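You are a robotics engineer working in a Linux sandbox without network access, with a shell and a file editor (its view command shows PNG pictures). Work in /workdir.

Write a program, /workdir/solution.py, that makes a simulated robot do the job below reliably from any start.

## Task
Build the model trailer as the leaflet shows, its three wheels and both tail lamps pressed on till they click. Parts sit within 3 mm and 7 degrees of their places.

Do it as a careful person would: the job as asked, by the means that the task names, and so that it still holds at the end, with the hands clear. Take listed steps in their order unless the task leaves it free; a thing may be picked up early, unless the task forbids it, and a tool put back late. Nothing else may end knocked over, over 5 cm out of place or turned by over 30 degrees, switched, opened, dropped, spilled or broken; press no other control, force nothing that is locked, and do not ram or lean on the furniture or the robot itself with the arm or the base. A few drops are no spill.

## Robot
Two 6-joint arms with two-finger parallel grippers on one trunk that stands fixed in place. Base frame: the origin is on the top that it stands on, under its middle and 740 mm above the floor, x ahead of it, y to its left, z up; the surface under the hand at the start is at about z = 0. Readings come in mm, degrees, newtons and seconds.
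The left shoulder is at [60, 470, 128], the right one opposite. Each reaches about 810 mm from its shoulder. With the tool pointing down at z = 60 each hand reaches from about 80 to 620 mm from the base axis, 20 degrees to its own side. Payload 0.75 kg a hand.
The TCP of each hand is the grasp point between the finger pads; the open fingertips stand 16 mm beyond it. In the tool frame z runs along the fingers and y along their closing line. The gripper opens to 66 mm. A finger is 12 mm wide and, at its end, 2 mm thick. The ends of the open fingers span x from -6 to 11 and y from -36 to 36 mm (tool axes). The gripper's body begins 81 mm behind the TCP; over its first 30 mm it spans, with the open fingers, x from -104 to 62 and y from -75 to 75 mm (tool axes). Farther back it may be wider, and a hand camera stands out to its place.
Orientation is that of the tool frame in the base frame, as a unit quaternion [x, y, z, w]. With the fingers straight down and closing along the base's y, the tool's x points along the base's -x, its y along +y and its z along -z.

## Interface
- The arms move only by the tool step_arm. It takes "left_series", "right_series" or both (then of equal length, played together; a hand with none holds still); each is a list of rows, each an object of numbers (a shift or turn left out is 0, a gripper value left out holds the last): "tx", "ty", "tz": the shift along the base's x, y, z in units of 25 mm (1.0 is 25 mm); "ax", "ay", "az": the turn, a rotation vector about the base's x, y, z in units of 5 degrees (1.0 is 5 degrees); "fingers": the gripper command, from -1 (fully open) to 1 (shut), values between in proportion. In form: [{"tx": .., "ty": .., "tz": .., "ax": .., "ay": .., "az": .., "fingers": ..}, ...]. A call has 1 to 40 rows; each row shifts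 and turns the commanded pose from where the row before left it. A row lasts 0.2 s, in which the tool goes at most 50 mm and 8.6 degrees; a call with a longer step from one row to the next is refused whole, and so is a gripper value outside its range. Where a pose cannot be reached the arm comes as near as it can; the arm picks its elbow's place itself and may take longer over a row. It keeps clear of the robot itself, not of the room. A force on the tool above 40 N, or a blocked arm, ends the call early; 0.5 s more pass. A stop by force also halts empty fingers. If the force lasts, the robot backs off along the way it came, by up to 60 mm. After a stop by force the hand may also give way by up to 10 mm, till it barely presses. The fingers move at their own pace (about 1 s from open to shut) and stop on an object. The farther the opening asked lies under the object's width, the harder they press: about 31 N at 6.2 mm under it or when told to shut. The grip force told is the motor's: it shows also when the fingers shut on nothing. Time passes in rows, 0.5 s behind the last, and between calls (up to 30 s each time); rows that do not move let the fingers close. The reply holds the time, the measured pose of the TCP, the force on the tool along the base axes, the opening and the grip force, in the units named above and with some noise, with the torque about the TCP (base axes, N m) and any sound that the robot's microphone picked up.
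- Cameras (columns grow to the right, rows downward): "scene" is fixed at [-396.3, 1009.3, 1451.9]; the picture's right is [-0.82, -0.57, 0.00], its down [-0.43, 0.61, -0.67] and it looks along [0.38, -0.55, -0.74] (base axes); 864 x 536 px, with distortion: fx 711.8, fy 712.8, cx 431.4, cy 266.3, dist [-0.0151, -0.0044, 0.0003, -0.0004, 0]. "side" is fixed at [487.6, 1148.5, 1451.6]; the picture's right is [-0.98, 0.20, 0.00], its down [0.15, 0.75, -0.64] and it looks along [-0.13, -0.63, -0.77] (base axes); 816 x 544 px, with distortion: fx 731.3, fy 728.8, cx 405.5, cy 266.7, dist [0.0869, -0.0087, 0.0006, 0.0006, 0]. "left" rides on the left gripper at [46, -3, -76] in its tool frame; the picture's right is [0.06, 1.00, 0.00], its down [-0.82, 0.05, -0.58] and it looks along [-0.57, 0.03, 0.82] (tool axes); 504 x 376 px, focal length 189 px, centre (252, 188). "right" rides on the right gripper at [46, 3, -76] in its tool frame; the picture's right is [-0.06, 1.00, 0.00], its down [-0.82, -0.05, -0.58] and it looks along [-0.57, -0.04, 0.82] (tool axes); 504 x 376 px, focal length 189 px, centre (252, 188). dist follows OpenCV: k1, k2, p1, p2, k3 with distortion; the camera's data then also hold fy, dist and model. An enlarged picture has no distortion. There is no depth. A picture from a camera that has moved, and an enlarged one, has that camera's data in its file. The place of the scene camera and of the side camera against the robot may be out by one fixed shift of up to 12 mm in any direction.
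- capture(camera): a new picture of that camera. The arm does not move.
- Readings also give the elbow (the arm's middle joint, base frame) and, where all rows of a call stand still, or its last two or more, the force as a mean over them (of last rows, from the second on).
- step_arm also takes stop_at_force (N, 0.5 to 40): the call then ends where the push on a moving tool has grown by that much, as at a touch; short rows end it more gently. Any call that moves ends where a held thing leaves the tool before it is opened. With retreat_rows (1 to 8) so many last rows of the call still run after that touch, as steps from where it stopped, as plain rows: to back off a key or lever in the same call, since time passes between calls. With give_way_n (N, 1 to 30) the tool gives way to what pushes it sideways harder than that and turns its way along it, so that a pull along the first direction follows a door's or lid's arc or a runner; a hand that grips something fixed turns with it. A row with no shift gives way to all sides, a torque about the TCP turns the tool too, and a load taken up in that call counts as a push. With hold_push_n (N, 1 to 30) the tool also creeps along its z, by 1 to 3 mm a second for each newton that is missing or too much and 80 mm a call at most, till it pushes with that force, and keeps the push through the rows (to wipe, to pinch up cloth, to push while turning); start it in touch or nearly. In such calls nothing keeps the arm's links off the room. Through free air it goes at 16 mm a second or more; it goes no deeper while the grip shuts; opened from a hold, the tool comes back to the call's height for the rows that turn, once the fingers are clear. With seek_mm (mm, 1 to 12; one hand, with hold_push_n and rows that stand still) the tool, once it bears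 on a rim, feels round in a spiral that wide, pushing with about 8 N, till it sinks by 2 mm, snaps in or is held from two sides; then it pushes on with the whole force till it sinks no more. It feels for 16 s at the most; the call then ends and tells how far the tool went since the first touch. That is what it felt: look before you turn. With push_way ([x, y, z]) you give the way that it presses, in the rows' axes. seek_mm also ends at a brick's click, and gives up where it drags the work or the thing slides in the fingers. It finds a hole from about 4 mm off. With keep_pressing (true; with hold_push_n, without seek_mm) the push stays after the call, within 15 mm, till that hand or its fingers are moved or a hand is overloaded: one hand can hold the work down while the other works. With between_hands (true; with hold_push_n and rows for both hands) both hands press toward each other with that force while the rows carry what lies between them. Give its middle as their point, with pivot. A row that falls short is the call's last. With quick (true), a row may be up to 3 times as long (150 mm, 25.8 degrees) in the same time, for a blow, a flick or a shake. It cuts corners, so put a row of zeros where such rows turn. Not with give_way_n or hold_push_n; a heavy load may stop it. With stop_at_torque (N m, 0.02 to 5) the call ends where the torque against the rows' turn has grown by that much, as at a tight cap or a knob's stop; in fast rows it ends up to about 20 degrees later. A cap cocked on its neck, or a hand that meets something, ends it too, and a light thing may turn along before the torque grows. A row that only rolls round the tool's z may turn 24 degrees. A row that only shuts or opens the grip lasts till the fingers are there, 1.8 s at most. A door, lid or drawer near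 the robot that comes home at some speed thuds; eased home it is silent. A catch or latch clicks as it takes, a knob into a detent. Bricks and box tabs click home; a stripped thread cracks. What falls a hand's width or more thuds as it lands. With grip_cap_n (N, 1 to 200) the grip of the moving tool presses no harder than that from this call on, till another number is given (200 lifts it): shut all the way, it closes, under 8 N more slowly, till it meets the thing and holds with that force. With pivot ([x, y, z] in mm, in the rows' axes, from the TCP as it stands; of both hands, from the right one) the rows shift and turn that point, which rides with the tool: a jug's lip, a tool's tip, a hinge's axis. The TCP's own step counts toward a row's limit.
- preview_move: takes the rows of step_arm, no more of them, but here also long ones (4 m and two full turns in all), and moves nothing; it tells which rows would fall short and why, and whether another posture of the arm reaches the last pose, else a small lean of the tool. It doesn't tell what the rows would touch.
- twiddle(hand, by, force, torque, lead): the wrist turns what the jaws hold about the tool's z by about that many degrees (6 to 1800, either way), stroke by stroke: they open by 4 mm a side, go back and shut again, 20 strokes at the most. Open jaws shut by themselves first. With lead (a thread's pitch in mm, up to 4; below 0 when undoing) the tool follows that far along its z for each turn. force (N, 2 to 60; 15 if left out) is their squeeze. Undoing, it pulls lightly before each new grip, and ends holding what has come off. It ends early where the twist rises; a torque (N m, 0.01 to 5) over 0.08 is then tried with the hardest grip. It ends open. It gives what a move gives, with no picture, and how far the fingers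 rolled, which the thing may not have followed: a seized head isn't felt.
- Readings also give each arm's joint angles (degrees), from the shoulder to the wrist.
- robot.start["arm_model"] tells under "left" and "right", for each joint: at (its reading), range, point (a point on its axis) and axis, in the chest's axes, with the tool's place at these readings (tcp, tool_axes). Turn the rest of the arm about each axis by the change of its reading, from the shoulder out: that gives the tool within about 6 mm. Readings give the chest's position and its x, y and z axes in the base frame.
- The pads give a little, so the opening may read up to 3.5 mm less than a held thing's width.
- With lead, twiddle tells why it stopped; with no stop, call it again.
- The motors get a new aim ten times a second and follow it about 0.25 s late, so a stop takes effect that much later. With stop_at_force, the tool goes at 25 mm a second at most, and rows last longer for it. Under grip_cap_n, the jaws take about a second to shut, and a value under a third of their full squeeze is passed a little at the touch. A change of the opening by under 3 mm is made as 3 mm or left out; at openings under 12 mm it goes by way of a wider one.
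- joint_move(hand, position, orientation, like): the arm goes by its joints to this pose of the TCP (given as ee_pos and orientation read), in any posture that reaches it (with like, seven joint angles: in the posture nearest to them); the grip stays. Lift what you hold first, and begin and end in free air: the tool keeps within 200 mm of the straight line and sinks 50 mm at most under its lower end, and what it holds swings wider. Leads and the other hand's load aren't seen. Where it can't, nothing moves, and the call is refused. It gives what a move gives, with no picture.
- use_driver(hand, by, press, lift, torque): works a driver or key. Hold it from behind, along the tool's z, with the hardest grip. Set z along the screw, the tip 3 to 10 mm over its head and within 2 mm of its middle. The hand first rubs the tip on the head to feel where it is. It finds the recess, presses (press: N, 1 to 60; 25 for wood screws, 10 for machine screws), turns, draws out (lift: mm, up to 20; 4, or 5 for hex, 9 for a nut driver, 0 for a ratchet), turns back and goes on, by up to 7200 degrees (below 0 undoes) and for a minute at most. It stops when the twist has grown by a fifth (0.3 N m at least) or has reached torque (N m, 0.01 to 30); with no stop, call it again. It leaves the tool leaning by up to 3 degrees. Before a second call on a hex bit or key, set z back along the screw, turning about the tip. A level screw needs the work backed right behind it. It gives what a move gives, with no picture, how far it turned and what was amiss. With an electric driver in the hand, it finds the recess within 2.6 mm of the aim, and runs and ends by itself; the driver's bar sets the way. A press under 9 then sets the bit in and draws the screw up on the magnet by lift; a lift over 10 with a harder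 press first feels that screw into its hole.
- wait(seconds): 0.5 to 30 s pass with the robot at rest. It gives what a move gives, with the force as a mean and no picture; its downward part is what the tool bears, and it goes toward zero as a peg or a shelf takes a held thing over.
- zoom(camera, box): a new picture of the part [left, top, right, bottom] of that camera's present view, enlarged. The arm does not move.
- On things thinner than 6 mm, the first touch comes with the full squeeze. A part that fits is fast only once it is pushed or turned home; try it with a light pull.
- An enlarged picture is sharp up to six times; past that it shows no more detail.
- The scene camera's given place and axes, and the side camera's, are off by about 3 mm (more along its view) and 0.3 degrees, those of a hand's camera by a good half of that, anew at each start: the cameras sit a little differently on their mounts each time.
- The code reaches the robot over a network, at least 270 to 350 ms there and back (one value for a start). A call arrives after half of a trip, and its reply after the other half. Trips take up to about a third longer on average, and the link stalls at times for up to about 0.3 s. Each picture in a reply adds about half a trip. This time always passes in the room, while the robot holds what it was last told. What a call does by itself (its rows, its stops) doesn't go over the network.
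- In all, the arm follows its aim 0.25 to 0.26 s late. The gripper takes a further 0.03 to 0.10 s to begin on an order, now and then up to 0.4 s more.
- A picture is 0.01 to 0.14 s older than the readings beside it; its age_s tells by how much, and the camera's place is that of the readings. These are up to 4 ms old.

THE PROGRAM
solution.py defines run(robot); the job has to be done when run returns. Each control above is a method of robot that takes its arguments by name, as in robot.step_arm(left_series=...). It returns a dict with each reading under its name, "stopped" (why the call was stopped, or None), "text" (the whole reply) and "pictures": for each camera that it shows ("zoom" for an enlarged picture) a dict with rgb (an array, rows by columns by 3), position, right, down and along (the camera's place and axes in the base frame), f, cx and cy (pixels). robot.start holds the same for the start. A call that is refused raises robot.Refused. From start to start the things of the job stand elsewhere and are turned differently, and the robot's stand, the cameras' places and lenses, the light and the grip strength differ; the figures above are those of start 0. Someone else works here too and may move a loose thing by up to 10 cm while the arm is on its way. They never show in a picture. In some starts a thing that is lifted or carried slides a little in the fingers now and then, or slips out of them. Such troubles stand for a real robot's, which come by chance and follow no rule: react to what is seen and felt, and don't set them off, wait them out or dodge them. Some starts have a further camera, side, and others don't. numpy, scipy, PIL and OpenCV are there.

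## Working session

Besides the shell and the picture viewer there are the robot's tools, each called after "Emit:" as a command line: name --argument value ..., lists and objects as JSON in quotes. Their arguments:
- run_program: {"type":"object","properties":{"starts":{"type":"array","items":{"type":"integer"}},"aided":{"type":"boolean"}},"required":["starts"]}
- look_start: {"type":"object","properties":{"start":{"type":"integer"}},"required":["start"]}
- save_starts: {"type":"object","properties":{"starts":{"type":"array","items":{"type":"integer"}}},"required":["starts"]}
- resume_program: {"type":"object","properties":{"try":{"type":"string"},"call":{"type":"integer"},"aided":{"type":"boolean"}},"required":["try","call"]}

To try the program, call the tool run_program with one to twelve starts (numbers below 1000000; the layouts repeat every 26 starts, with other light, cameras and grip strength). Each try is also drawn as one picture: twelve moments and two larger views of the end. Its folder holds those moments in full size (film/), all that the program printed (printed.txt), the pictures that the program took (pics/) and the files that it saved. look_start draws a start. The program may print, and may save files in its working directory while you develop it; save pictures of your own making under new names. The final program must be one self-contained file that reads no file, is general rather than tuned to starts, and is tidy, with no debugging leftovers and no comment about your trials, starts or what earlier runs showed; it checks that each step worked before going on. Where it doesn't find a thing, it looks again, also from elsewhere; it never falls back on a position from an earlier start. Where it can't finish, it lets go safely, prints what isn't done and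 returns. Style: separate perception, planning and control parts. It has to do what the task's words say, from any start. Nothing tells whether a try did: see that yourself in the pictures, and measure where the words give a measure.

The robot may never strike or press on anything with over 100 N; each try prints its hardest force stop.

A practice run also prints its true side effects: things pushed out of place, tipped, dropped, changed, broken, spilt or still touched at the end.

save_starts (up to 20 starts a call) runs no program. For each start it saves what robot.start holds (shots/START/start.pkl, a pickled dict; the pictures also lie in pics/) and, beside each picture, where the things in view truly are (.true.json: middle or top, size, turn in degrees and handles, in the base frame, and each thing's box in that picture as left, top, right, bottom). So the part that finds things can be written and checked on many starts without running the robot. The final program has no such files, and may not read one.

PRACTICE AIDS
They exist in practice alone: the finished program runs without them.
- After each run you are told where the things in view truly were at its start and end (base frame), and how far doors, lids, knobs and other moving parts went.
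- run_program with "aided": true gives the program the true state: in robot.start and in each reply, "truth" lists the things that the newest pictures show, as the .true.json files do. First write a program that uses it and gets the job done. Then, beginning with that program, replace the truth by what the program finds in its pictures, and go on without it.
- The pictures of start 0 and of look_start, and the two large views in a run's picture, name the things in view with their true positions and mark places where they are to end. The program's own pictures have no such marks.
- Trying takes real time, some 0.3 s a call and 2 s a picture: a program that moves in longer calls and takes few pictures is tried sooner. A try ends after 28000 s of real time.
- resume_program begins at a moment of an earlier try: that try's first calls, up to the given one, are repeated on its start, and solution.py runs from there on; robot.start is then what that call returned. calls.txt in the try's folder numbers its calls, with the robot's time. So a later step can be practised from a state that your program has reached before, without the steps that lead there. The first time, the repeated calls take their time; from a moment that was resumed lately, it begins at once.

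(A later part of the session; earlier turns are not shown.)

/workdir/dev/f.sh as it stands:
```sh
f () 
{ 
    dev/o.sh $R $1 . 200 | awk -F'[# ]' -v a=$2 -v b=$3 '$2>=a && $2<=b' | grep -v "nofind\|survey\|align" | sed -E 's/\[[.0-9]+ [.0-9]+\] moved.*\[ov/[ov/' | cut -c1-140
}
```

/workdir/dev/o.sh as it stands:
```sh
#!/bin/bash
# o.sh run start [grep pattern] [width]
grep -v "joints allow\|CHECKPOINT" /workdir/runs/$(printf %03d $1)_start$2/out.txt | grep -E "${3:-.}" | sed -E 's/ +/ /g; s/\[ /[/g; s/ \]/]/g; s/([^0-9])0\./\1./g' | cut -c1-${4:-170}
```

Emit:
run_program --starts '[26,29,30,33,35,36,37,38,40]'

```text
start 26: the program ran to its end; ended at 1526 s after 1088 calls; force stops 0; side effects: none; picture: runs/022_start26/film.png
truly, at the start (base frame, mm): trailer chassis middle [226.0, -16.0, 46.0], turned 41.0 degrees; trailer mudguard middle [472.0, 371.0, 13.0], turned 97.0 degrees; long side board middle [370.0, 350.0, 22.0], turned -90.0 degrees; short end board middle [370.0, 224.0, 22.0], turned -90.0 degrees; jerry can middle [250.0, -220.0, 26.0], turned -125.0 degrees; trailer mudguard middle [157.0, 301.0, 13.0], turned 22.0 degrees; long side board middle [430.0, 350.0, 22.0], turned -90.0 degrees; short end board middle [430.0, 224.0, 22.0], turned -90.0 degrees; jerry can middle [172.0, -206.0, 20.0], turned -178.0 degrees; model gas bottle middle [143.0, -262.0, 19.0], turned 160.0 degrees; model tool chest middle [299.0, -262.0, 18.0], turned -87.0 degrees; roof rack middle [413.0, -326.0, 21.0], turned -87.0 degrees; roof tent case middle [306.0, -382.0, 16.0], turned -87.0 degrees; trailer wheel middle [235.0, 393.0, 32.0], turned -90.0 degrees; trailer wheel middle [235.0, 308.0, 32.0], turned -90.0 degrees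; trailer wheel middle [235.0, 223.0, 32.0], turned -90.0 degrees
truly, at the end (base frame, mm): trailer chassis middle [294.0, 34.0, 46.0], turned 176.0 degrees; trailer mudguard middle [226.0, -26.0, 53.0], turned -4.0 degrees; long side board middle [240.0, 81.0, 62.0], turned -4.0 degrees; short end board middle [313.0, 33.0, 62.0], turned -94.0 degrees; jerry can middle [334.0, 1.0, 66.0], turned 177.0 degrees; trailer mudguard middle [234.0, 102.0, 53.0], turned -4.0 degrees; long side board middle [235.0, -5.0, 62.0], turned -4.0 degrees; short end board middle [163.0, 42.0, 62.0], turned -93.0 degrees; jerry can middle [338.0, 62.0, 66.0], turned 177.0 degrees; model gas bottle middle [337.0, 32.0, 65.0], turned 156.0 degrees; model tool chest middle [238.0, 37.0, 58.0], turned -3.0 degrees; roof rack middle [238.0, 38.0, 85.0], turned -4.0 degrees; roof tent case middle [238.0, 38.0, 96.0], turned 176.0 degrees; trailer wheel middle [381.0, 28.0, 51.0], turned 137.0 degrees; trailer wheel middle [226.0, -21.0, 27.0], turned -4.0 degrees; trailer wheel middle [233.0, 97.0, 27.0], turned 176.0 degrees
The trailer is built.

start 29: the program ran to its end; ended at 1688 s after 1101 calls; force stops 0; side effects: none; picture: runs/022_start29/film.png
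truly, at the start (base frame, mm): trailer chassis middle [347.0, -31.0, 46.0], turned 33.0 degrees; trailer mudguard middle [350.0, 322.0, 15.0], turned -90.0 degrees; long side board middle [420.0, 300.0, 22.0], turned -90.0 degrees; short end board middle [420.0, 174.0, 22.0], turned -90.0 degrees; jerry can middle [266.0, -283.0, 26.0], turned -91.0 degrees; trailer mudguard middle [205.0, 283.0, 13.0], turned -156.0 degrees; long side board middle [480.0, 300.0, 22.0], turned -90.0 degrees; short end board middle [480.0, 174.0, 22.0], turned -90.0 degrees; jerry can middle [200.0, -277.0, 7.0], turned 100.0 degrees; model gas bottle middle [195.0, -307.0, 19.0], turned 84.0 degrees; model tool chest middle [331.0, -314.0, 18.0], turned -91.0 degrees; roof rack middle [439.0, -386.0, 21.0], turned -91.0 degrees; roof tent case middle [329.0, -434.0, 16.0], turned -91.0 degrees; trailer wheel middle [285.0, 343.0, 32.0], turned -90.0 degrees; trailer wheel middle [285.0, 258.0, 32.0], turned -90.0 degrees; trailer wheel middle [285.0, 173.0, 32.0], turned -90.0 degrees
truly, at the end (base frame, mm): trailer chassis middle [299.0, 25.0, 46.0], turned 175.0 degrees; trailer mudguard middle [240.0, 94.0, 53.0], turned -5.0 degrees; long side board middle [245.0, 72.0, 62.0], turned -5.0 degrees; short end board middle [317.0, 23.0, 62.0], turned -95.0 degrees; jerry can middle [343.0, 52.0, 66.0], turned -5.0 degrees; trailer mudguard middle [230.0, -34.0, 53.0], turned 175.0 degrees; long side board middle [238.0, -13.0, 62.0], turned -5.0 degrees; short end board middle [168.0, 35.0, 62.0], turned -95.0 degrees; jerry can middle [339.0, -9.0, 66.0], turned 175.0 degrees; model gas bottle middle [341.0, 21.0, 65.0], turned 80.0 degrees; model tool chest middle [242.0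, 29.0, 58.0], turned -5.0 degrees; roof rack middle [243.0, 29.0, 85.0], turned -5.0 degrees; roof tent case middle [243.0, 29.0, 96.0], turned 176.0 degrees; trailer wheel middle [239.0, 89.0, 27.0], turned 175.0 degrees; trailer wheel middle [386.0, 18.0, 51.0], turned -37.0 degrees; trailer wheel middle [229.0, -29.0, 27.0], turned -5.0 degrees
The trailer is built.

start 30: the program ran to its end; ended at 1570 s after 1051 calls; force stops 0; side effects: none; picture: runs/022_start30/film.png
truly, at the start (base frame, mm): trailer chassis middle [339.0, 1.0, 46.0], turned -91.0 degrees; trailer mudguard middle [300.0, 372.0, 15.0], turned -90.0 degrees; long side board middle [370.0, 350.0, 22.0], turned -90.0 degrees; short end board middle [370.0, 224.0, 22.0], turned -90.0 degrees; jerry can middle [220.0, -230.0, 26.0], turned -90.0 degrees; trailer mudguard middle [153.0, 236.0, 13.0], turned -33.0 degrees; long side board middle [430.0, 350.0, 22.0], turned -90.0 degrees; short end board middle [430.0, 224.0, 22.0], turned -90.0 degrees; jerry can middle [167.0, -208.0, 20.0], turned 121.0 degrees; model gas bottle middle [220.0, -332.0, 25.0], turned -90.0 degrees; model tool chest middle [285.0, -260.0, 18.0], turned -90.0 degrees; roof rack middle [395.0, -330.0, 21.0], turned -90.0 degrees; roof tent case middle [285.0, -380.0, 16.0], turned -90.0 degrees; trailer wheel middle [236.0, 393.0, 32.0], turned -90.0 degrees; trailer wheel middle [236.0, 308.0, 32.0], turned -90.0 degrees; trailer wheel middle [236.0, 223.0, 32.0], turned -90.0 degrees
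truly, at the end (base frame, mm): trailer chassis middle [303.0, 15.0, 46.0], turned -180.0 degrees; trailer mudguard middle [238.0, -49.0, 53.0], turned 0.0 degrees; long side board middle [246.0, 58.0, 62.0], turned 0.0 degrees; short end board middle [321.0, 15.0, 62.0], turned -90.0 degrees; jerry can middle [344.0, -15.0, 66.0], turned -180.0 degrees; trailer mudguard middle [238.0, 79.0, 53.0], turned 0.0 degrees; long side board middle [246.0, -28.0, 62.0], turned 0.0 degrees; short end board middle [171.0, 15.0, 62.0], turned -90.0 degrees; jerry can middle [344.0, 46.0, 66.0], turned -180.0 degrees; model gas bottle middle [344.0, 16.0, 65.0], turned -59.0 degrees; model tool chest middle [245.0, 15.0, 58.0], turned 0.0 degrees; roof rack middle [246.0, 15.0, 85.0], turned 0.0 degrees; roof tent case middle [246.0, 14.0, 96.0], turned -180.0 degrees; trailer wheel middle [390.0, 16.0, 51.0], turned 132.0 degrees; trailer wheel middle [237.0, 74.0, 27.0], turned -180.0 degrees; tail lamp middle [156.0, 51.0, 53.0], turned 1.0 degrees
The trailer is built.

start 33: the program ran to its end; ended at 1744 s after 1230 calls; force stops 1, the hardest at 46 N; side effects: none; picture: runs/022_start33/film.png
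truly, at the start (base frame, mm): trailer chassis middle [296.0, 33.0, 46.0], turned -160.0 degrees; trailer mudguard middle [300.0, 372.0, 15.0], turned -90.0 degrees; long side board middle [370.0, 350.0, 22.0], turned -90.0 degrees; short end board middle [370.0, 224.0, 22.0], turned -90.0 degrees; jerry can middle [220.0, -230.0, 26.0], turned -90.0 degrees; trailer mudguard middle [171.0, 301.0, 12.0], turned -93.0 degrees; long side board middle [430.0, 350.0, 22.0], turned -90.0 degrees; short end board middle [430.0, 224.0, 22.0], turned -90.0 degrees; jerry can middle [143.0, -232.0, 20.0], turned 18.0 degrees; model gas bottle middle [220.0, -332.0, 25.0], turned -90.0 degrees; model tool chest middle [285.0, -260.0, 18.0], turned -90.0 degrees; roof rack middle [395.0, -330.0, 21.0], turned -90.0 degrees; roof tent case middle [285.0, -380.0, 16.0], turned -90.0 degrees; trailer wheel middle [236.0, 393.0, 32.0], turned -90.0 degrees; trailer wheel middle [236.0, 308.0, 32.0], turned -90.0 degrees; trailer wheel middle [236.0, 223.0, 32.0], turned -90.0 degrees
truly, at the end (base frame, mm): trailer chassis middle [302.0, 23.0, 46.0], turned -180.0 degrees; trailer mudguard middle [237.0, 87.0, 53.0], turned 0.0 degrees; long side board middle [245.0, 66.0, 62.0], turned 0.0 degrees; short end board middle [320.0, 23.0, 62.0], turned -90.0 degrees; jerry can middle [344.0, 53.0, 66.0], turned 1.0 degrees; trailer mudguard middle [238.0, -41.0, 53.0], turned 0.0 degrees; long side board middle [245.0, -20.0, 62.0], turned 0.0 degrees; short end board middle [170.0, 23.0, 62.0], turned -90.0 degrees; jerry can middle [344.0, -7.0, 66.0], turned 1.0 degrees; model gas bottle middle [344.0, 22.0, 65.0], turned -75.0 degrees; model tool chest middle [245.0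, 23.0, 58.0], turned 0.0 degrees; roof rack middle [245.0, 23.0, 85.0], turned 0.0 degrees; roof tent case middle [245.0, 23.0, 96.0], turned -180.0 degrees; trailer wheel middle [389.0, 23.0, 51.0], turned 134.0 degrees; trailer wheel middle [237.0, -36.0, 27.0], turned 0.0 degrees; trailer wheel middle [237.0, 82.0, 27.0], turned -180.0 degrees
The trailer is built.

start 35: the program ran to its end; ended at 1177 s after 688 calls; force stops 0; side effects: none; picture: runs/022_start35/film.png
truly, at the start (base frame, mm): trailer chassis middle [316.0, -42.0, 46.0], turned 89.0 degrees; trailer mudguard middle [350.0, 322.0, 15.0], turned -90.0 degrees; long side board middle [420.0, 300.0, 22.0], turned -90.0 degrees; short end board middle [420.0, 174.0, 22.0], turned -90.0 degrees; jerry can middle [191.0, -305.0, 20.0], turned -87.0 degrees; trailer mudguard middle [350.0, 198.0, 15.0], turned -90.0 degrees; long side board middle [480.0, 300.0, 22.0], turned -90.0 degrees; short end board middle [480.0, 174.0, 22.0], turned -90.0 degrees; jerry can middle [221.0, -264.0, 20.0], turned 30.0 degrees; model gas bottle middle [191.0, -379.0, 19.0], turned -59.0 degrees; model tool chest middle [361.0, -325.0, 18.0], turned -90.0 degrees; roof rack middle [472.0, -394.0, 21.0], turned -90.0 degrees; roof tent case middle [362.0, -445.0, 16.0], turned -90.0 degrees; trailer wheel middle [285.0, 343.0, 32.0], turned -90.0 degrees; trailer wheel middle [285.0, 258.0, 32.0], turned -90.0 degrees; trailer wheel middle [285.0, 173.0, 32.0], turned -90.0 degrees
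truly, at the end (base frame, mm): trailer chassis middle [306.0, 21.0, 46.0], turned 180.0 degrees; trailer mudguard middle [241.0, -42.0, 53.0], turned 0.0 degrees; long side board middle [420.0, 300.0, 22.0], turned -90.0 degrees; short end board middle [420.0, 174.0, 22.0], turned -90.0 degrees; jerry can middle [191.0, -305.0, 20.0], turned -87.0 degrees; trailer mudguard middle [242.0, 86.0, 53.0], turned 0.0 degrees; long side board middle [480.0, 300.0, 22.0], turned -90.0 degrees; short end board middle [480.0, 174.0, 22.0], turned -90.0 degrees; jerry can middle [221.0, -264.0, 20.0], turned 30.0 degrees; model gas bottle middle [191.0, -379.0, 19.0], turned -59.0 degrees; model tool chest middle [261.0, -163.0, 12.0], turned 30.0 degrees; roof rack middle [472.0, -394.0, 21.0], turned -90.0 degrees; roof tent case middle [362.0, -445.0, 16.0], turned -90.0 degrees; trailer wheel middle [242.0, 80.0, 27.0], turned 180.0 degrees; trailer wheel middle [285.0, 258.0, 32.0], turned -90.0 degrees; trailer wheel middle [241.0, -38.0, 27.0], turned 0.0 degrees
Giving up: two steps failed.
Not done: right tail lamp, tool chest, left jerry can, right jerry can, gas bottle, spare wheel, left side board, right side board, front end board, rear end board, roof rack, tent case.

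start 36: the program ran to its end; ended at 1701 s after 1134 calls; force stops 1, the hardest at 54 N; side effects: none; picture: runs/022_start36/film.png
truly, at the start (base frame, mm): trailer chassis middle [310.0, -23.0, 46.0], turned 151.0 degrees; trailer mudguard middle [300.0, 372.0, 15.0], turned -90.0 degrees; long side board middle [370.0, 350.0, 22.0], turned -90.0 degrees; short end board middle [370.0, 224.0, 22.0], turned -90.0 degrees; jerry can middle [210.0, -240.0, 26.0], turned -84.0 degrees; trailer mudguard middle [157.0, 232.0, 13.0], turned 154.0 degrees; long side board middle [430.0, 350.0, 22.0], turned -90.0 degrees; short end board middle [430.0, 224.0, 22.0], turned -90.0 degrees; jerry can middle [215.0, -289.0, 26.0], turned -84.0 degrees; model gas bottle middle [143.0, -320.0, 19.0], turned 44.0 degrees; model tool chest middle [278.0, -263.0, 18.0], turned -84.0 degrees; roof rack middle [394.0, -322.0, 21.0], turned -84.0 degrees; roof tent case middle [290.0, -382.0, 16.0], turned -84.0 degrees; trailer wheel middle [235.0, 393.0, 32.0], turned -90.0 degrees; trailer wheel middle [235.0, 308.0, 32.0], turned -90.0 degrees; trailer wheel middle [235.0, 223.0, 32.0], turned -90.0 degrees
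truly, at the end (base frame, mm): trailer chassis middle [304.0, 14.0, 46.0], turned 176.0 degrees; trailer mudguard middle [235.0, -45.0, 53.0], turned -3.0 degrees; long side board middle [250.0, 60.0, 62.0], turned -4.0 degrees; short end board middle [322.0, 13.0, 62.0], turned -94.0 degrees; jerry can middle [347.0, 42.0, 66.0], turned -4.0 degrees; trailer mudguard middle [243.0, 82.0, 53.0], turned 176.0 degrees; long side board middle [245.0, -25.0, 62.0], turned -3.0 degrees; short end board middle [173.0, 22.0, 62.0], turned -94.0 degrees; jerry can middle [344.0, -18.0, 66.0], turned 177.0 degrees; model gas bottle middle [346.0, 12.0, 65.0], turned -168.0 degrees; model tool chest middle [247.0, 17.0, 58.0], turned -4.0 degrees; roof rack middle [247.0, 17.0, 85.0], turned -4.0 degrees; roof tent case middle [247.0, 17.0, 96.0], turned 176.0 degrees; trailer wheel middle [391.0, 9.0, 51.0], turned 61.0 degrees; trailer wheel middle [235.0, -40.0, 27.0], turned -4.0 degrees; trailer wheel middle [243.0, 77.0, 27.0], turned 176.0 degrees
The trailer is built.

start 37: the program ran to its end; ended at 2403 s after 1522 calls; force stops 0; side effects: none; picture: runs/022_start37/film.png
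truly, at the start (base frame, mm): trailer chassis middle [337.0, -55.0, 46.0], turned 125.0 degrees; trailer mudguard middle [350.0, 322.0, 15.0], turned -90.0 degrees; long side board middle [420.0, 300.0, 22.0], turned -90.0 degrees; short end board middle [420.0, 174.0, 22.0], turned -90.0 degrees; jerry can middle [195.0, -347.0, 20.0], turned -178.0 degrees; trailer mudguard middle [186.0, 242.0, 9.0], turned 157.0 degrees; long side board middle [480.0, 300.0, 22.0], turned -90.0 degrees; short end board middle [480.0, 174.0, 22.0], turned -90.0 degrees; jerry can middle [272.0, -332.0, 26.0], turned -91.0 degrees; model gas bottle middle [271.0, -384.0, 25.0], turned -91.0 degrees; model tool chest middle [337.0, -313.0, 18.0], turned -91.0 degrees; roof rack middle [446.0, -384.0, 21.0], turned -91.0 degrees; roof tent case middle [335.0, -433.0, 16.0], turned -91.0 degrees; trailer wheel middle [286.0, 343.0, 32.0], turned -90.0 degrees; trailer wheel middle [286.0, 258.0, 32.0], turned -90.0 degrees; trailer wheel middle [286.0, 173.0, 32.0], turned -90.0 degrees
truly, at the end (base frame, mm): trailer chassis middle [300.0, 22.0, 46.0], turned -180.0 degrees; trailer mudguard middle [236.0, -42.0, 53.0], turned 0.0 degrees; long side board middle [243.0, 65.0, 62.0], turned 0.0 degrees; short end board middle [318.0, 23.0, 62.0], turned -90.0 degrees; jerry can middle [342.0, -8.0, 66.0], turned -179.0 degrees; trailer mudguard middle [235.0, 86.0, 53.0], turned -179.0 degrees; long side board middle [244.0, -21.0, 62.0], turned 0.0 degrees; short end board middle [169.0, 22.0, 62.0], turned -89.0 degrees; jerry can middle [342.0, 53.0, 66.0], turned 1.0 degrees; model gas bottle middle [343.0, 23.0, 65.0], turned -31.0 degrees; model tool chest middle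 [244.0, 21.0, 58.0], turned 0.0 degrees; roof rack middle [253.0, 15.0, 85.0], turned -1.0 degrees; roof tent case middle [260.0, -167.0, 10.0], turned -120.0 degrees; trailer wheel middle [236.0, -37.0, 27.0], turned 0.0 degrees; trailer wheel middle [235.0, 81.0, 27.0], turned -180.0 degrees; trailer wheel middle [387.0, 23.0, 51.0], turned 31.0 degrees
Giving up: two steps failed.
Not done: roof rack, tent case.

start 38: the program ran to its end; ended at 1534 s after 1044 calls; force stops 0; side effects: none; picture: runs/022_start38/film.png
truly, at the start (base frame, mm): trailer chassis middle [341.0, -18.0, 46.0], turned 172.0 degrees; trailer mudguard middle [350.0, 322.0, 15.0], turned -90.0 degrees; long side board middle [420.0, 300.0, 22.0], turned -90.0 degrees; short end board middle [420.0, 174.0, 22.0], turned -90.0 degrees; jerry can middle [291.0, -276.0, 26.0], turned -89.0 degrees; trailer mudguard middle [191.0, 167.0, 12.0], turned 163.0 degrees; long side board middle [480.0, 300.0, 22.0], turned -90.0 degrees; short end board middle [480.0, 174.0, 22.0], turned -90.0 degrees; jerry can middle [191.0, -302.0, 20.0], turned -172.0 degrees; model gas bottle middle [292.0, -378.0, 25.0], turned -89.0 degrees; model tool chest middle [356.0, -305.0, 18.0], turned -89.0 degrees; roof rack middle [467.0, -374.0, 21.0], turned -89.0 degrees; roof tent case middle [358.0, -425.0, 16.0], turned -89.0 degrees; trailer wheel middle [285.0, 343.0, 32.0], turned -90.0 degrees; trailer wheel middle [285.0, 258.0, 32.0], turned -90.0 degrees; trailer wheel middle [285.0, 173.0, 32.0], turned -90.0 degrees
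truly, at the end (base frame, mm): trailer chassis middle [296.0, 16.0, 46.0], turned 179.0 degrees; trailer mudguard middle [229.0, -47.0, 53.0], turned -1.0 degrees; long side board middle [240.0, 60.0, 62.0], turned -1.0 degrees; short end board middle [314.0, 15.0, 62.0], turned -91.0 degrees; jerry can middle [338.0, 45.0, 66.0], turned 0.0 degrees; trailer mudguard middle [232.0, 81.0, 53.0], turned 179.0 degrees; long side board middle [238.0, -26.0, 62.0], turned -1.0 degrees; short end board middle [164.0, 19.0, 62.0], turned -91.0 degrees; jerry can middle [337.0, -16.0, 66.0], turned 180.0 degrees; model gas bottle middle [338.0, 14.0, 65.0], turned -44.0 degrees; model tool chest middle [239.0, 16.0, 58.0], turned -1.0 degrees; roof rack middle [239.0, 17.0, 85.0], turned -1.0 degrees; roof tent case middle [239.0, 17.0, 96.0], turned 179.0 degrees; trailer wheel middle [232.0, 76.0, 27.0], turned 179.0 degrees; trailer wheel middle [383.0, 14.0, 51.0], turned -36.0 degrees; trailer wheel middle [230.0, -42.0, 27.0], turned -1.0 degrees
Not done: left tail lamp, right tail lamp.

start 40: the program ran to its end; ended at 1793 s after 1145 calls; force stops 0; side effects: none; picture: runs/022_start40/film.png
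truly, at the start (base frame, mm): trailer chassis middle [228.0, -30.0, 46.0], turned -3.0 degrees; trailer mudguard middle [250.0, 372.0, 15.0], turned -90.0 degrees; long side board middle [320.0, 350.0, 22.0], turned -90.0 degrees; short end board middle [320.0, 224.0, 22.0], turned -90.0 degrees; jerry can middle [182.0, -226.0, 26.0], turned -91.0 degrees; trailer mudguard middle [100.0, 259.0, 12.0], turned 47.0 degrees; long side board middle [380.0, 350.0, 22.0], turned -90.0 degrees; short end board middle [380.0, 224.0, 22.0], turned -90.0 degrees; jerry can middle [116.0, -209.0, 20.0], turned -58.0 degrees; model gas bottle middle [181.0, -328.0, 25.0], turned -91.0 degrees; model tool chest middle [246.0, -257.0, 18.0], turned -91.0 degrees; roof rack middle [356.0, -328.0, 21.0], turned -91.0 degrees; roof tent case middle [245.0, -377.0, 16.0], turned -91.0 degrees; trailer wheel middle [186.0, 393.0, 32.0], turned -90.0 degrees; trailer wheel middle [186.0, 308.0, 32.0], turned -90.0 degrees; trailer wheel middle [186.0, 223.0, 32.0], turned -90.0 degrees
truly, at the end (base frame, mm): trailer chassis middle [298.0, 20.0, 46.0], turned 180.0 degrees; trailer mudguard middle [233.0, 84.0, 53.0], turned 0.0 degrees; long side board middle [241.0, 63.0, 62.0], turned 0.0 degrees; short end board middle [316.0, 20.0, 62.0], turned -90.0 degrees; jerry can middle [340.0, -11.0, 66.0], turned -180.0 degrees; trailer mudguard middle [233.0, -44.0, 53.0], turned -180.0 degrees; long side board middle [241.0, -23.0, 62.0], turned 0.0 degrees; short end board middle [166.0, 20.0, 62.0], turned -90.0 degrees; jerry can middle [340.0, 50.0, 66.0], turned 0.0 degrees; model gas bottle middle [340.0, 20.0, 65.0], turned -149.0 degrees; model tool chest middle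 [241.0, 20.0, 58.0], turned 0.0 degrees; roof rack middle [241.0, 19.0, 85.0], turned 0.0 degrees; roof tent case middle [240.0, 19.0, 96.0], turned 180.0 degrees; trailer wheel middle [385.0, 20.0, 51.0], turned -90.0 degrees; trailer wheel middle [233.0, -39.0, 27.0], turned 0.0 degrees; trailer wheel middle [233.0, 79.0, 27.0], turned 180.0 degrees
Not done: right tail lamp.
```

```bash
cd /workdir; for s in 26 29 30 33 35 36 37 38 40; do echo "== $s"; dev/o.sh 22 $s "TROUBLE|DONE.*False|DONE tent|missing|Traceback|TEXT [^N]" 130; done
```

```text
== 26
#88 158s missing {}
#1082 1511s DONE tent case True wall 2146 cpu 141 pics 642 MB 237
== 29
#93 176s missing {}
#1095 1673s DONE tent case True wall 2198 cpu 129 pics 631 MB 227
== 30
#83 150s missing {}
#1045 1555s DONE tent case True wall 2124 cpu 141 pics 605 MB 220
== 33
#85 148s missing {}
#101 182s TEXT stopped in row 14 (right hand): the force on the tool passed its limit at 46 N (the readings are from after the sto
#102 183s TROUBLE the robot stopped: stopped in row 14 (right hand): the force on the tool passed its limit at 46 N (the readings 
#378 547s TROUBLE the right mudguard has missed its seat
#429 619s TROUBLE the right mudguard has missed its seat
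#1224 1730s DONE tent case True wall 2327 cpu 151 pics 695 MB 216
== 35
#99 182s missing {}
#378 593s TROUBLE no grasp takes the right tail lamp to its place
#390 638s TROUBLE no grasp takes the right tail lamp to its place
#397 661s TROUBLE no grasp takes the right tail lamp to its place
#404 684s TROUBLE no grasp takes the right tail lamp to its place
#408 700s DONE left tail lamp False wall 930 cpu 107 pics 224 MB 221
#414 711s TROUBLE the tool chest is not where it was seen
#446 770s TROUBLE the tool chest has slid in the fingers
#563 971s TROUBLE the tool chest would not go in
#672 1137s TROUBLE the tool chest would not go in
#684 1172s DONE tool chest False wall 1557 cpu 144 pics 382 MB 221
== 36
#77 147s missing {}
#405 634s TEXT stopped in row 5 (left hand): the force on the tool passed its limit at 54 N (the readings are from after the stop)
#406 634s TROUBLE the robot stopped: stopped in row 5 (left hand): the force on the tool passed its limit at 54 N (the readings ar
#903 1386s TROUBLE the front end board has missed its seat
#1128 1685s DONE tent case True wall 2409 cpu 134 pics 664 MB 218
== 37
#93 171s missing {}
#119 230s TEXT stopped in row 9 (left hand): the held thing left the tool; the commanded pose is now the measured one heard: thud
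#120 231s TROUBLE the robot stopped: stopped in row 9 (left hand): the held thing left the tool; the commanded pose is now the mea
#953 1422s TEXT stopped in row 22 (right hand): the held thing left the tool; the commanded pose is now the measured one 
#954 1423s TROUBLE the robot stopped: stopped in row 22 (right hand): the held thing left the tool; the commanded pose is now the 
#1101 1666s TROUBLE no roof rack was found
#1245 1908s TROUBLE no roof rack was found
#1390 2144s TROUBLE no roof rack was found
#1396 2157s DONE roof rack False wall 2770 cpu 296 pics 854 MB 249
#1417 2196s TROUBLE the chassis was not seen
#1434 2230s TROUBLE the chassis was not seen
#1469 2304s TROUBLE the chassis was not seen
#1506 2366s TROUBLE the chassis was not seen
#1518 2398s DONE tent case False wall 3034 cpu 322 pics 904 MB 249
== 38
#103 175s missing {}
#217 348s TROUBLE the right wheel would not go in
#417 633s TROUBLE the tail lamp lies otherwise than it seemed
#428 654s TROUBLE no grasp takes the left tail lamp to its place
#449 712s TROUBLE no grasp takes the left tail lamp to its place
#460 754s TROUBLE no grasp takes the left tail lamp to its place
#464 780s DONE left tail lamp False wall 1037 cpu 141 pics 247 MB 220
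#1038 1519s DONE tent case True wall 2022 cpu 177 pics 592 MB 220
== 40
#119 236s missing {}
#227 419s TROUBLE the right wheel would not go in
#307 544s TROUBLE the mudguard is not where it was seen
#498 832s TROUBLE no grasp takes the right tail lamp to its place
#509 854s TROUBLE no grasp takes the right tail lamp to its place
#530 892s TROUBLE no grasp takes the right tail lamp to its place
#541 915s TROUBLE no grasp takes the right tail lamp to its place
#545 920s DONE left tail lamp False wall 1169 cpu 64 pics 272 MB 219
#1139 1778s DONE tent case True wall 2441 cpu 142 pics 619 MB 219
```

```bash
cd /workdir; R=22; . dev/f.sh; for s in 35 38 40; do dev/o.sh 22 $s "found tail" 130; done; f 35 330 392; echo; f 38 405 430; echo; f 40 440 500 | tail -12
```

```text
#52 115s found tail lamp .98 [293.9 -453.92 13.64] [. . 1.] [ov19]
#99 182s found tail lamp .65 [570.86 423.54 15.] [. 1. -.] [ov59]
#53 107s found tail lamp .92 [202.57 -449.51 7.58] [. . 1.] [ov20]
#103 175s found tail lamp .67 [575.73 433.14 15.] [. 1. -.] [ov63]
#54 112s found tail lamp .98 [174.85 -430.68 13.63] [. -. 1.] [ov21]
#55 112s found tail lamp .95 [175.57 -380.69 13.59] [-. . 1.] [ov22]
#332 526s inspect right mudguard .81 off [.28 .25 -.07 .32 -.1 .06] .81 [.29 .28 -.07 .43 -.11 .06] [.95 .88] [ov106]
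#332 526s DONE left mudguard True wall 712 cpu 59 pics 194 MB 221
#332 526s === plan tail lamp left tail lamp right 37.55 18 [-.13 . -.99] [82. 40. 61. -4. 78. -94.]
#335 539s refit tail lamp .95 [-.09 -.4 .05 -.01 -.01 -.31] bottom 6.09 [ov107]
#338 542s refit tail lamp 1.00 [-.15 .08 .63 . -.02 .39] bottom 6.71 [ov108]
#340 548s gripped 17.30 18 miss [.28 -.5 .33] [.28 -.5 .33] moved [-.04 -.05 -.84]
#341 550s hold 14.74
#344 557s track left .86 598 [.37 -.07 -.11 .12 .02 .21] [ov109]
#348 557s gauge .92 off [-.77 -1.04 50.27 .18 .15 .22] inhand [.76 -. .05 -.29 -.06 -.44] [ov110]
#348 557s hold 13.73
#353 564s gauge .88 off [-.33 -.33 9.74 -.01 .45 -.23] inhand [-. -.13 .4 -.06 .32 .23] [ov111]
#358 573s gauge .90 off [.01 -.06 1.38 .65 .04 -.4] inhand [-.13 -.03 .1 -.03 -.29 .15] [ov112]
#358 573s ENTER left tail lamp 0 sunk 7.12 [-.15 .38 -.2]
#360 579s push 10 [.7 3.4 12.6] 17.30
#364 579s gauge .90 off [.02 -.32 1.07 -.27 .06 -.28] inhand [-.02 .02 -.01 -.02 -.03 .09] [ov113]
#365 583s TEXT None heard: snap
#365 583s push 18 [-.9 -8.9 13.8] 17.30
#369 583s gauge .88 off [-.03 -.04 .12 -.1 -.2 -.2] inhand [-.07 .04 -.02 .01 -.41 -.] [ov114]
#378 593s inspect left tail lamp .91 off [.04 .05 .01 .04 -.17 -.11] .87 [.29 .03 .08 .15 -1.72 -.45] [.89 .96] [ov115]
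#378 593s TROUBLE no grasp takes the right tail lamp to its place
#389 633s track left .88 627 [-.24 -.25 -.09 -.09 .02 .] [ov116]
#390 638s TROUBLE no grasp takes the right tail lamp to its place

#411 605s inspect right mudguard .80 off [.48 -.21 -.01 .16 -.11 .12] .80 [.49 -.21 -.01 .2 -.12 .13] [.92 .91] [ov122]
#411 605s DONE left mudguard True wall 827 cpu 64 pics 240 MB 220
#411 605s === plan tail lamp None right 36.96 12 [. -.38 -.92] [59. 21. 108. 19. 67. 48.]
#414 629s refit tail lamp .99 [.02 1.65 .98 7.98 -1.34 -.2] bottom .08 [ov123]
#417 633s refit tail lamp .69 [.18 .43 .55 9.53 -1.95 -.14] bottom -.37 [ov124]
#417 633s TROUBLE the tail lamp lies otherwise than it seemed
#427 650s track left .91 641 [-.18 -.19 .1 -.08 -.03 .12] [ov125]
#428 654s TROUBLE no grasp takes the left tail lamp to its place

#463 772s ENTER left tail lamp 0 sunk 7.32 [-.12 .26 -.11]
#465 777s push 10 [-.5 12.1 11.9] 17.50
#469 777s gauge .83 off [-.55 .62 .56 -.71 1.39 -.07] inhand [.01 .31 .39 .06 .71 .2] [ov130]
#470 781s TEXT None heard: snap
#470 781s push 18 [-1.7 7.5 14.5] 17.50
#474 781s gauge .85 off [-.37 .77 -.54 -.89 .33 -.63] inhand [.03 .31 .09 -.11 .01 .4] [ov131]
#483 791s inspect left tail lamp .94 off [.07 -.03 .12 .02 -.09 -.1] .95 [.1 .03 .1 .3 -.36 -.5] [.93 .91] [ov132]
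#483 791s === plan tent case None right 39.05 50 [. . -1.] [79. 13. 115. . 51. 21.]
#486 805s refit tent case .89 [-.05 .1 .54 .08 -. -.15] bottom 6.48 [ov133]
#489 808s refit tent case .91 [.06 -.03 .09 .09 .01 .07] bottom 6.51 [ov134]
#492 815s gripped 49.00 50 miss [.42 .02 1.4] [-.18 .32 -.08] moved [.39 -.49 .4]
#498 832s TROUBLE no grasp takes the right tail lamp to its place
```

```bash
cd /workdir; cat dev/show.py; python dev/show.py 22_35:19,59 22_38:20,63,123,124 22_40:21,22; dev/o.sh 22 35 "tail lamp|survey" 100 | head -30
```

```text
import sys,os,glob,cv2,numpy as np
sys.path.insert(0,'/workdir/dev'); from view import sheet
if os.path.exists('/tmp/v.png'): os.remove('/tmp/v.png')
ims=[];L=[]
for a in sys.argv[1:]:
    r,n=a.split(':'); a,b=r.split('_'); d=f'/workdir/runs/{int(a):03d}_start{b}'
    d=glob.glob(d)[0] if glob.glob(d) else glob.glob(f'/workdir/runs/{int(a):03d}_*')[0]
    for k in n.split(','):
        ks=range(int(k.split('-')[0]),int(k.split('-')[-1])+1)
        for k in ks:
            im=cv2.imread(f'{d}/ov/{k}.jpg')
            if im is None: continue
            for x in range(0,im.shape[1],504): ims.append(im[:,x:x+504,::-1]); L.append(f'{r}:{k}')
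n=len(ims); cols=n if n<=3 else 2 if n==4 else 3 if n<=9 else 4
sheet(ims,'/tmp/v.png',cols,w=None if cols<4 else 420,labels=L)
#52 115s found tail lamp .98 [293.9 -453.92 13.64] [. . 1.] [ov19]
#60 115s survey right [ov28]
#75 130s survey left [ov42]
#79 149s survey right [ov45]
#83 155s nofind tail lamp .57 [591.26 314.1 21.61] [. . 1.] [ov47]
#88 155s survey left [ov53]
#90 168s survey right [ov54]
#93 171s nofind tail lamp .46 [560.65 423.04 20.2] [1. -. -.] [ov55]
#94 171s survey left [ov57]
#96 178s survey right [ov58]
#99 182s found tail lamp .65 [570.86 423.54 15.] [. 1. -.] [ov59]
#99 182s survey left [ov60]
#332 526s === plan tail lamp left tail lamp right 37.55 18 [-.13 . -.99] [82. 40. 61. -4. 78. -94.]
#335 539s refit tail lamp .95 [-.09 -.4 .05 -.01 -.01 -.31] bottom 6.09 [ov107]
#338 542s refit tail lamp 1.00 [-.15 .08 .63 . -.02 .39] bottom 6.71 [ov108]
#358 573s ENTER left tail lamp 0 sunk 7.12 [-.15 .38 -.2]
#378 593s inspect left tail lamp .91 off [.04 .05 .01 .04 -.17 -.11] .87 [.29 .03 .08 .15 -1.72 -.45
#378 593s TROUBLE no grasp takes the right tail lamp to its place
#390 638s TROUBLE no grasp takes the right tail lamp to its place
#397 661s TROUBLE no grasp takes the right tail lamp to its place
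#404 684s TROUBLE no grasp takes the right tail lamp to its place
#408 700s DONE left tail lamp False wall 930 cpu 107 pics 224 MB 221
#429 739s survey right [ov123]
```

View /tmp/v.png

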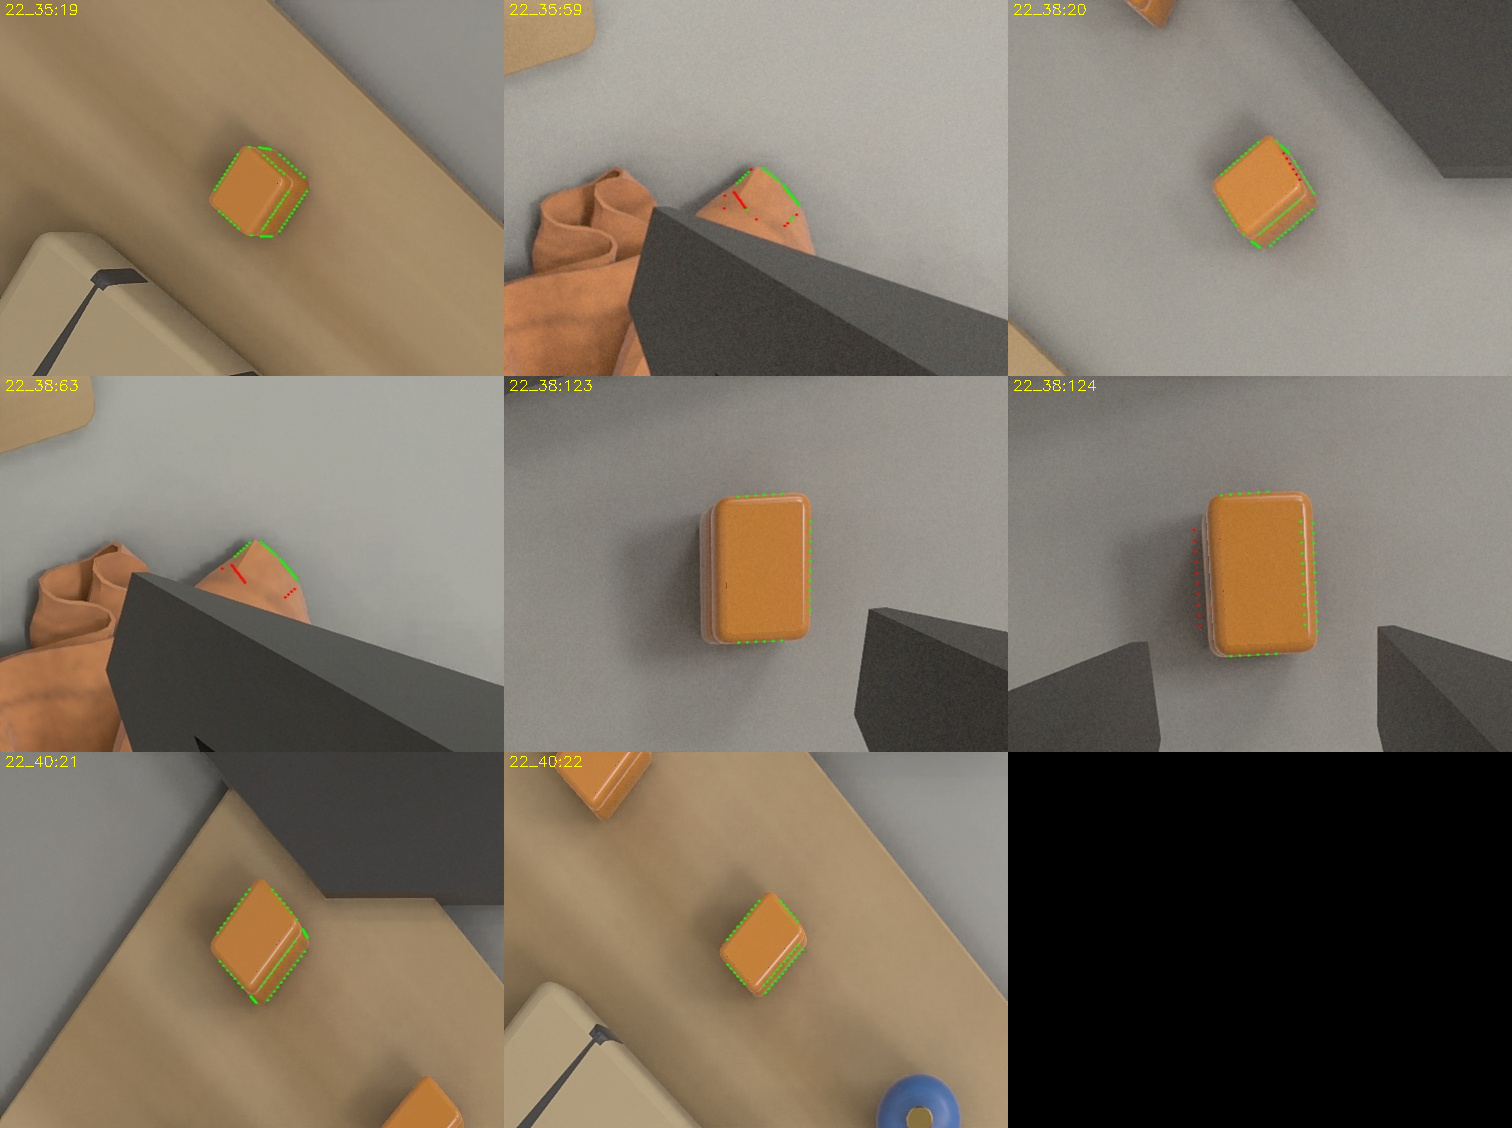

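```bash
cd /workdir; dev/o.sh 22 38 "tail lamp|survey right" 100 | head -12; python dev/show.py 22_35:28,45,54 22_38:$(dev/o.sh 22 38 "survey right" | head -3 | sed -E 's/.*ov([0-9]+).*/\1/' | paste -sd,); cat src/10_shape.py | sed -n 60,163p
```

```text
#53 107s found tail lamp .92 [202.57 -449.51 7.58] [. . 1.] [ov20]
#54 107s nofind tail lamp .91 [190.94 -491.64 14.98] [. -1. .] [ov21]
#61 107s survey right [ov29]
#69 122s nofind tail lamp .52 [491.93 240.1 13.61] [-. . 1.] [ov35]
#80 140s survey right [ov46]
#95 161s survey right [ov59]
#100 171s survey right [ov62]
#103 175s found tail lamp .67 [575.73 433.14 15.] [. 1. -.] [ov63]
#411 605s === plan tail lamp None right 36.96 12 [. -.38 -.92] [59. 21. 108. 19. 67. 48.]
#414 629s refit tail lamp .99 [.02 1.65 .98 7.98 -1.34 -.2] bottom .08 [ov123]
#417 633s refit tail lamp .69 [.18 .43 .55 9.53 -1.95 -.14] bottom -.37 [ov124]
#417 633s TROUBLE the tail lamp lies otherwise than it seemed
    def block(self, lo, hi, T=np.eye(4)):
        self.solid(np.eye(3), zip(lo, hi), T)

    def box(self, lo, hi, rounding=0.5, skip="", T=np.eye(4), weight=1.):
        self.block(lo, hi, T)
        self.box_edges(lo, hi, rounding, skip, T, weight)

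    def pocket(self, outer, inner, z0, z1, T=np.eye(4)):
        """Four walls round a rectangle; outer and inner are half sizes."""
        (ox, oy), (ix, iy) = outer, inner
        self.box_edges((-ox, -oy, z0), (ox, oy, z1), 0.7, T=T)
        for half in (T, T @ rot_z(180)):
            self.block((ix, -oy, z0), (ox, oy, z1), half)
            self.block((-ox, iy, z0), (ox, oy, z1), half)
            for z, face, rounding in ((z1, Z, 0.5), (z0 + 0.1, -Z, 0.3)):
                self.line((ix, -iy, z), (ix, iy, z), face, -X, rounding, T=half)
                self.line((-ix, iy, z), (ix, iy, z), face, -Y, rounding, T=half)

    def ring(self, radius, z, face=1, wall=1, rounding=0., kind=CORNER, T=np.eye(4), weight=1.):
        """A circle round z between a flat face (1 up, -1 down) and a wall (1 outer, -1 inner)."""
        count = max(10, int(2 * np.pi * radius / self.spacing))
        angles = np.arange(count) * 2 * np.pi / count
        out = np.stack([np.cos(angles), np.sin(angles), 0 * angles], 1)
        places = out * (radius - wall * rounding) + Z * (z - face * rounding)
        second = face * Z if kind == PAINT else wall * out
        self.points(places, np.cross(face * Z, out), face * Z, second, rounding, kind, T, weight)

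    def drum(self, radius, z0, z1, T=np.eye(4)):
        sides = [rot_z(45 * k)[:3, 0] for k in range(4)]
        self.solid(sides + [Z], [(-0.93 * radius, 0.93 * radius)] * 4 + [(z0, z1)], T)

    def rod(self, radius, z0, z1, T=np.eye(4), weight=1.):
        """A cylinder round z, with its two outlines."""
        self.drum(radius, z0, z1, T)
        for a, b in ((z0, z1), (z1, z0)):
            self.line(Z * a, Z * b, X, Y, radius, LIMB, T, weight)

    def add(self, other, T=np.eye(4), edges=True):
        R = T[:3, :3]
        for normals, bounds in zip(other.normals, other.bounds):
            self.solid(normals, bounds, T)
        if edges:
            e = other.edges
            moved = [apply(T, e[:, :3])] + [e[:, k:k + 3] @ R.T for k in (3, 6, 9)] + [e[:, 12:]]
            self.edges = np.vstack([self.edges, np.hstack(moved)])
        return self

    def surface(self):
        """The places of the edge points on the surface."""
        e = self.edges[self.edges[:, 13] == CORNER]
        return e[:, :3] + e[:, 12:13] * (e[:, 6:9] + e[:, 9:12])

    def outline(self, eye):
        """The edge points that face an eye: their rows, places and outward directions."""
        e = self.edges
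        place, tangent, a, b, kind = e[:, :3], e[:, 3:6], e[:, 6:9], e[:, 9:12], e[:, 13]
        rounding = e[:, 12:13]
        to_eye = eye - place
        sight = unit(to_eye)
        see_a, see_b = (a * sight).sum(1) > 0.03, (b * sight).sum(1) > 0.03
        out = unit(np.cross(tangent, sight))
        limb = kind == LIMB
        out[(kind == CORNER) & ((out * (a + b)).sum(1) < 0)] *= -1
        across = to_eye - tangent * (to_eye * tangent).sum(1, keepdims=True)
        sine = np.minimum(rounding / np.linalg.norm(across, axis=1, keepdims=True), 0.9)
        grazing = np.sqrt(1 - sine ** 2) * out + sine * unit(across)
        crease = see_a & see_b & ~limb
        places = place + rounding * np.where(crease[:, None], unit(a + b), grazing)
        blurred = crease & (kind == CORNER) & self.smooth
        blurred |= (kind == PAINT) & ((a * sight).sum(1) < 0.3)
        rows = np.flatnonzero((see_a | see_b | limb) & ~blurred & (np.abs((tangent * sight).sum(1)) < 0.97))
        return rows, places[rows], out[rows], crease[rows]

    def hides(self, eye, points, grow=0., slack=0.4):
        """Whether a solid, grown by so much, lies between the eye and each point."""
        if not len(points) or not len(self.normals):
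            return np.zeros(len(points), bool)
        rays = (points - eye).astype(np.float32)
        limit = 1 - slack / np.linalg.norm(rays, axis=1)
        enter = np.zeros((len(self.normals), len(rays)), np.float32)
        leave = np.tile(limit, (len(self.normals), 1))
        for k in range(SLABS):
            normals = self.normals[:, k]
            rate = normals.astype(np.float32) @ rays.T
            rate[np.abs(rate) < 1e-6] = 1e-6
            lo, hi = ((self.bounds[:, k, side] + g - normals @ eye).astype(np.float32)[:, None] / rate
                      for side, g in ((0, -grow), (1, grow)))
            enter = np.maximum(enter, np.minimum(lo, hi))
            leave = np.minimum(leave, np.maximum(lo, hi))
        return (enter < leave).any(0)

    def clearance(self, points, solids=slice(None)):
        """About how far each point lies outside the shape; below 0 inside."""
        along = self.normals[solids] @ np.transpose(points)
        return np.maximum(self.bounds[solids, :, :1] - along, along - self.bounds[solids, :, 1:]).max(1).min(0)

    def least_clearance(self, points, most):
        """The clearance of the nearest of these points, up to so much."""
        lo, hi = points.min(0), points.max(0)
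        middle, half = self.normals @ (lo + hi) / 2, np.abs(self.normals) @ (hi - lo) / 2
        near = (np.maximum(self.bounds[..., 0] - middle, middle - self.bounds[..., 1]) - half).max(1) < most
        return min(most, self.clearance(points, near).min()) if near.any() else most
```

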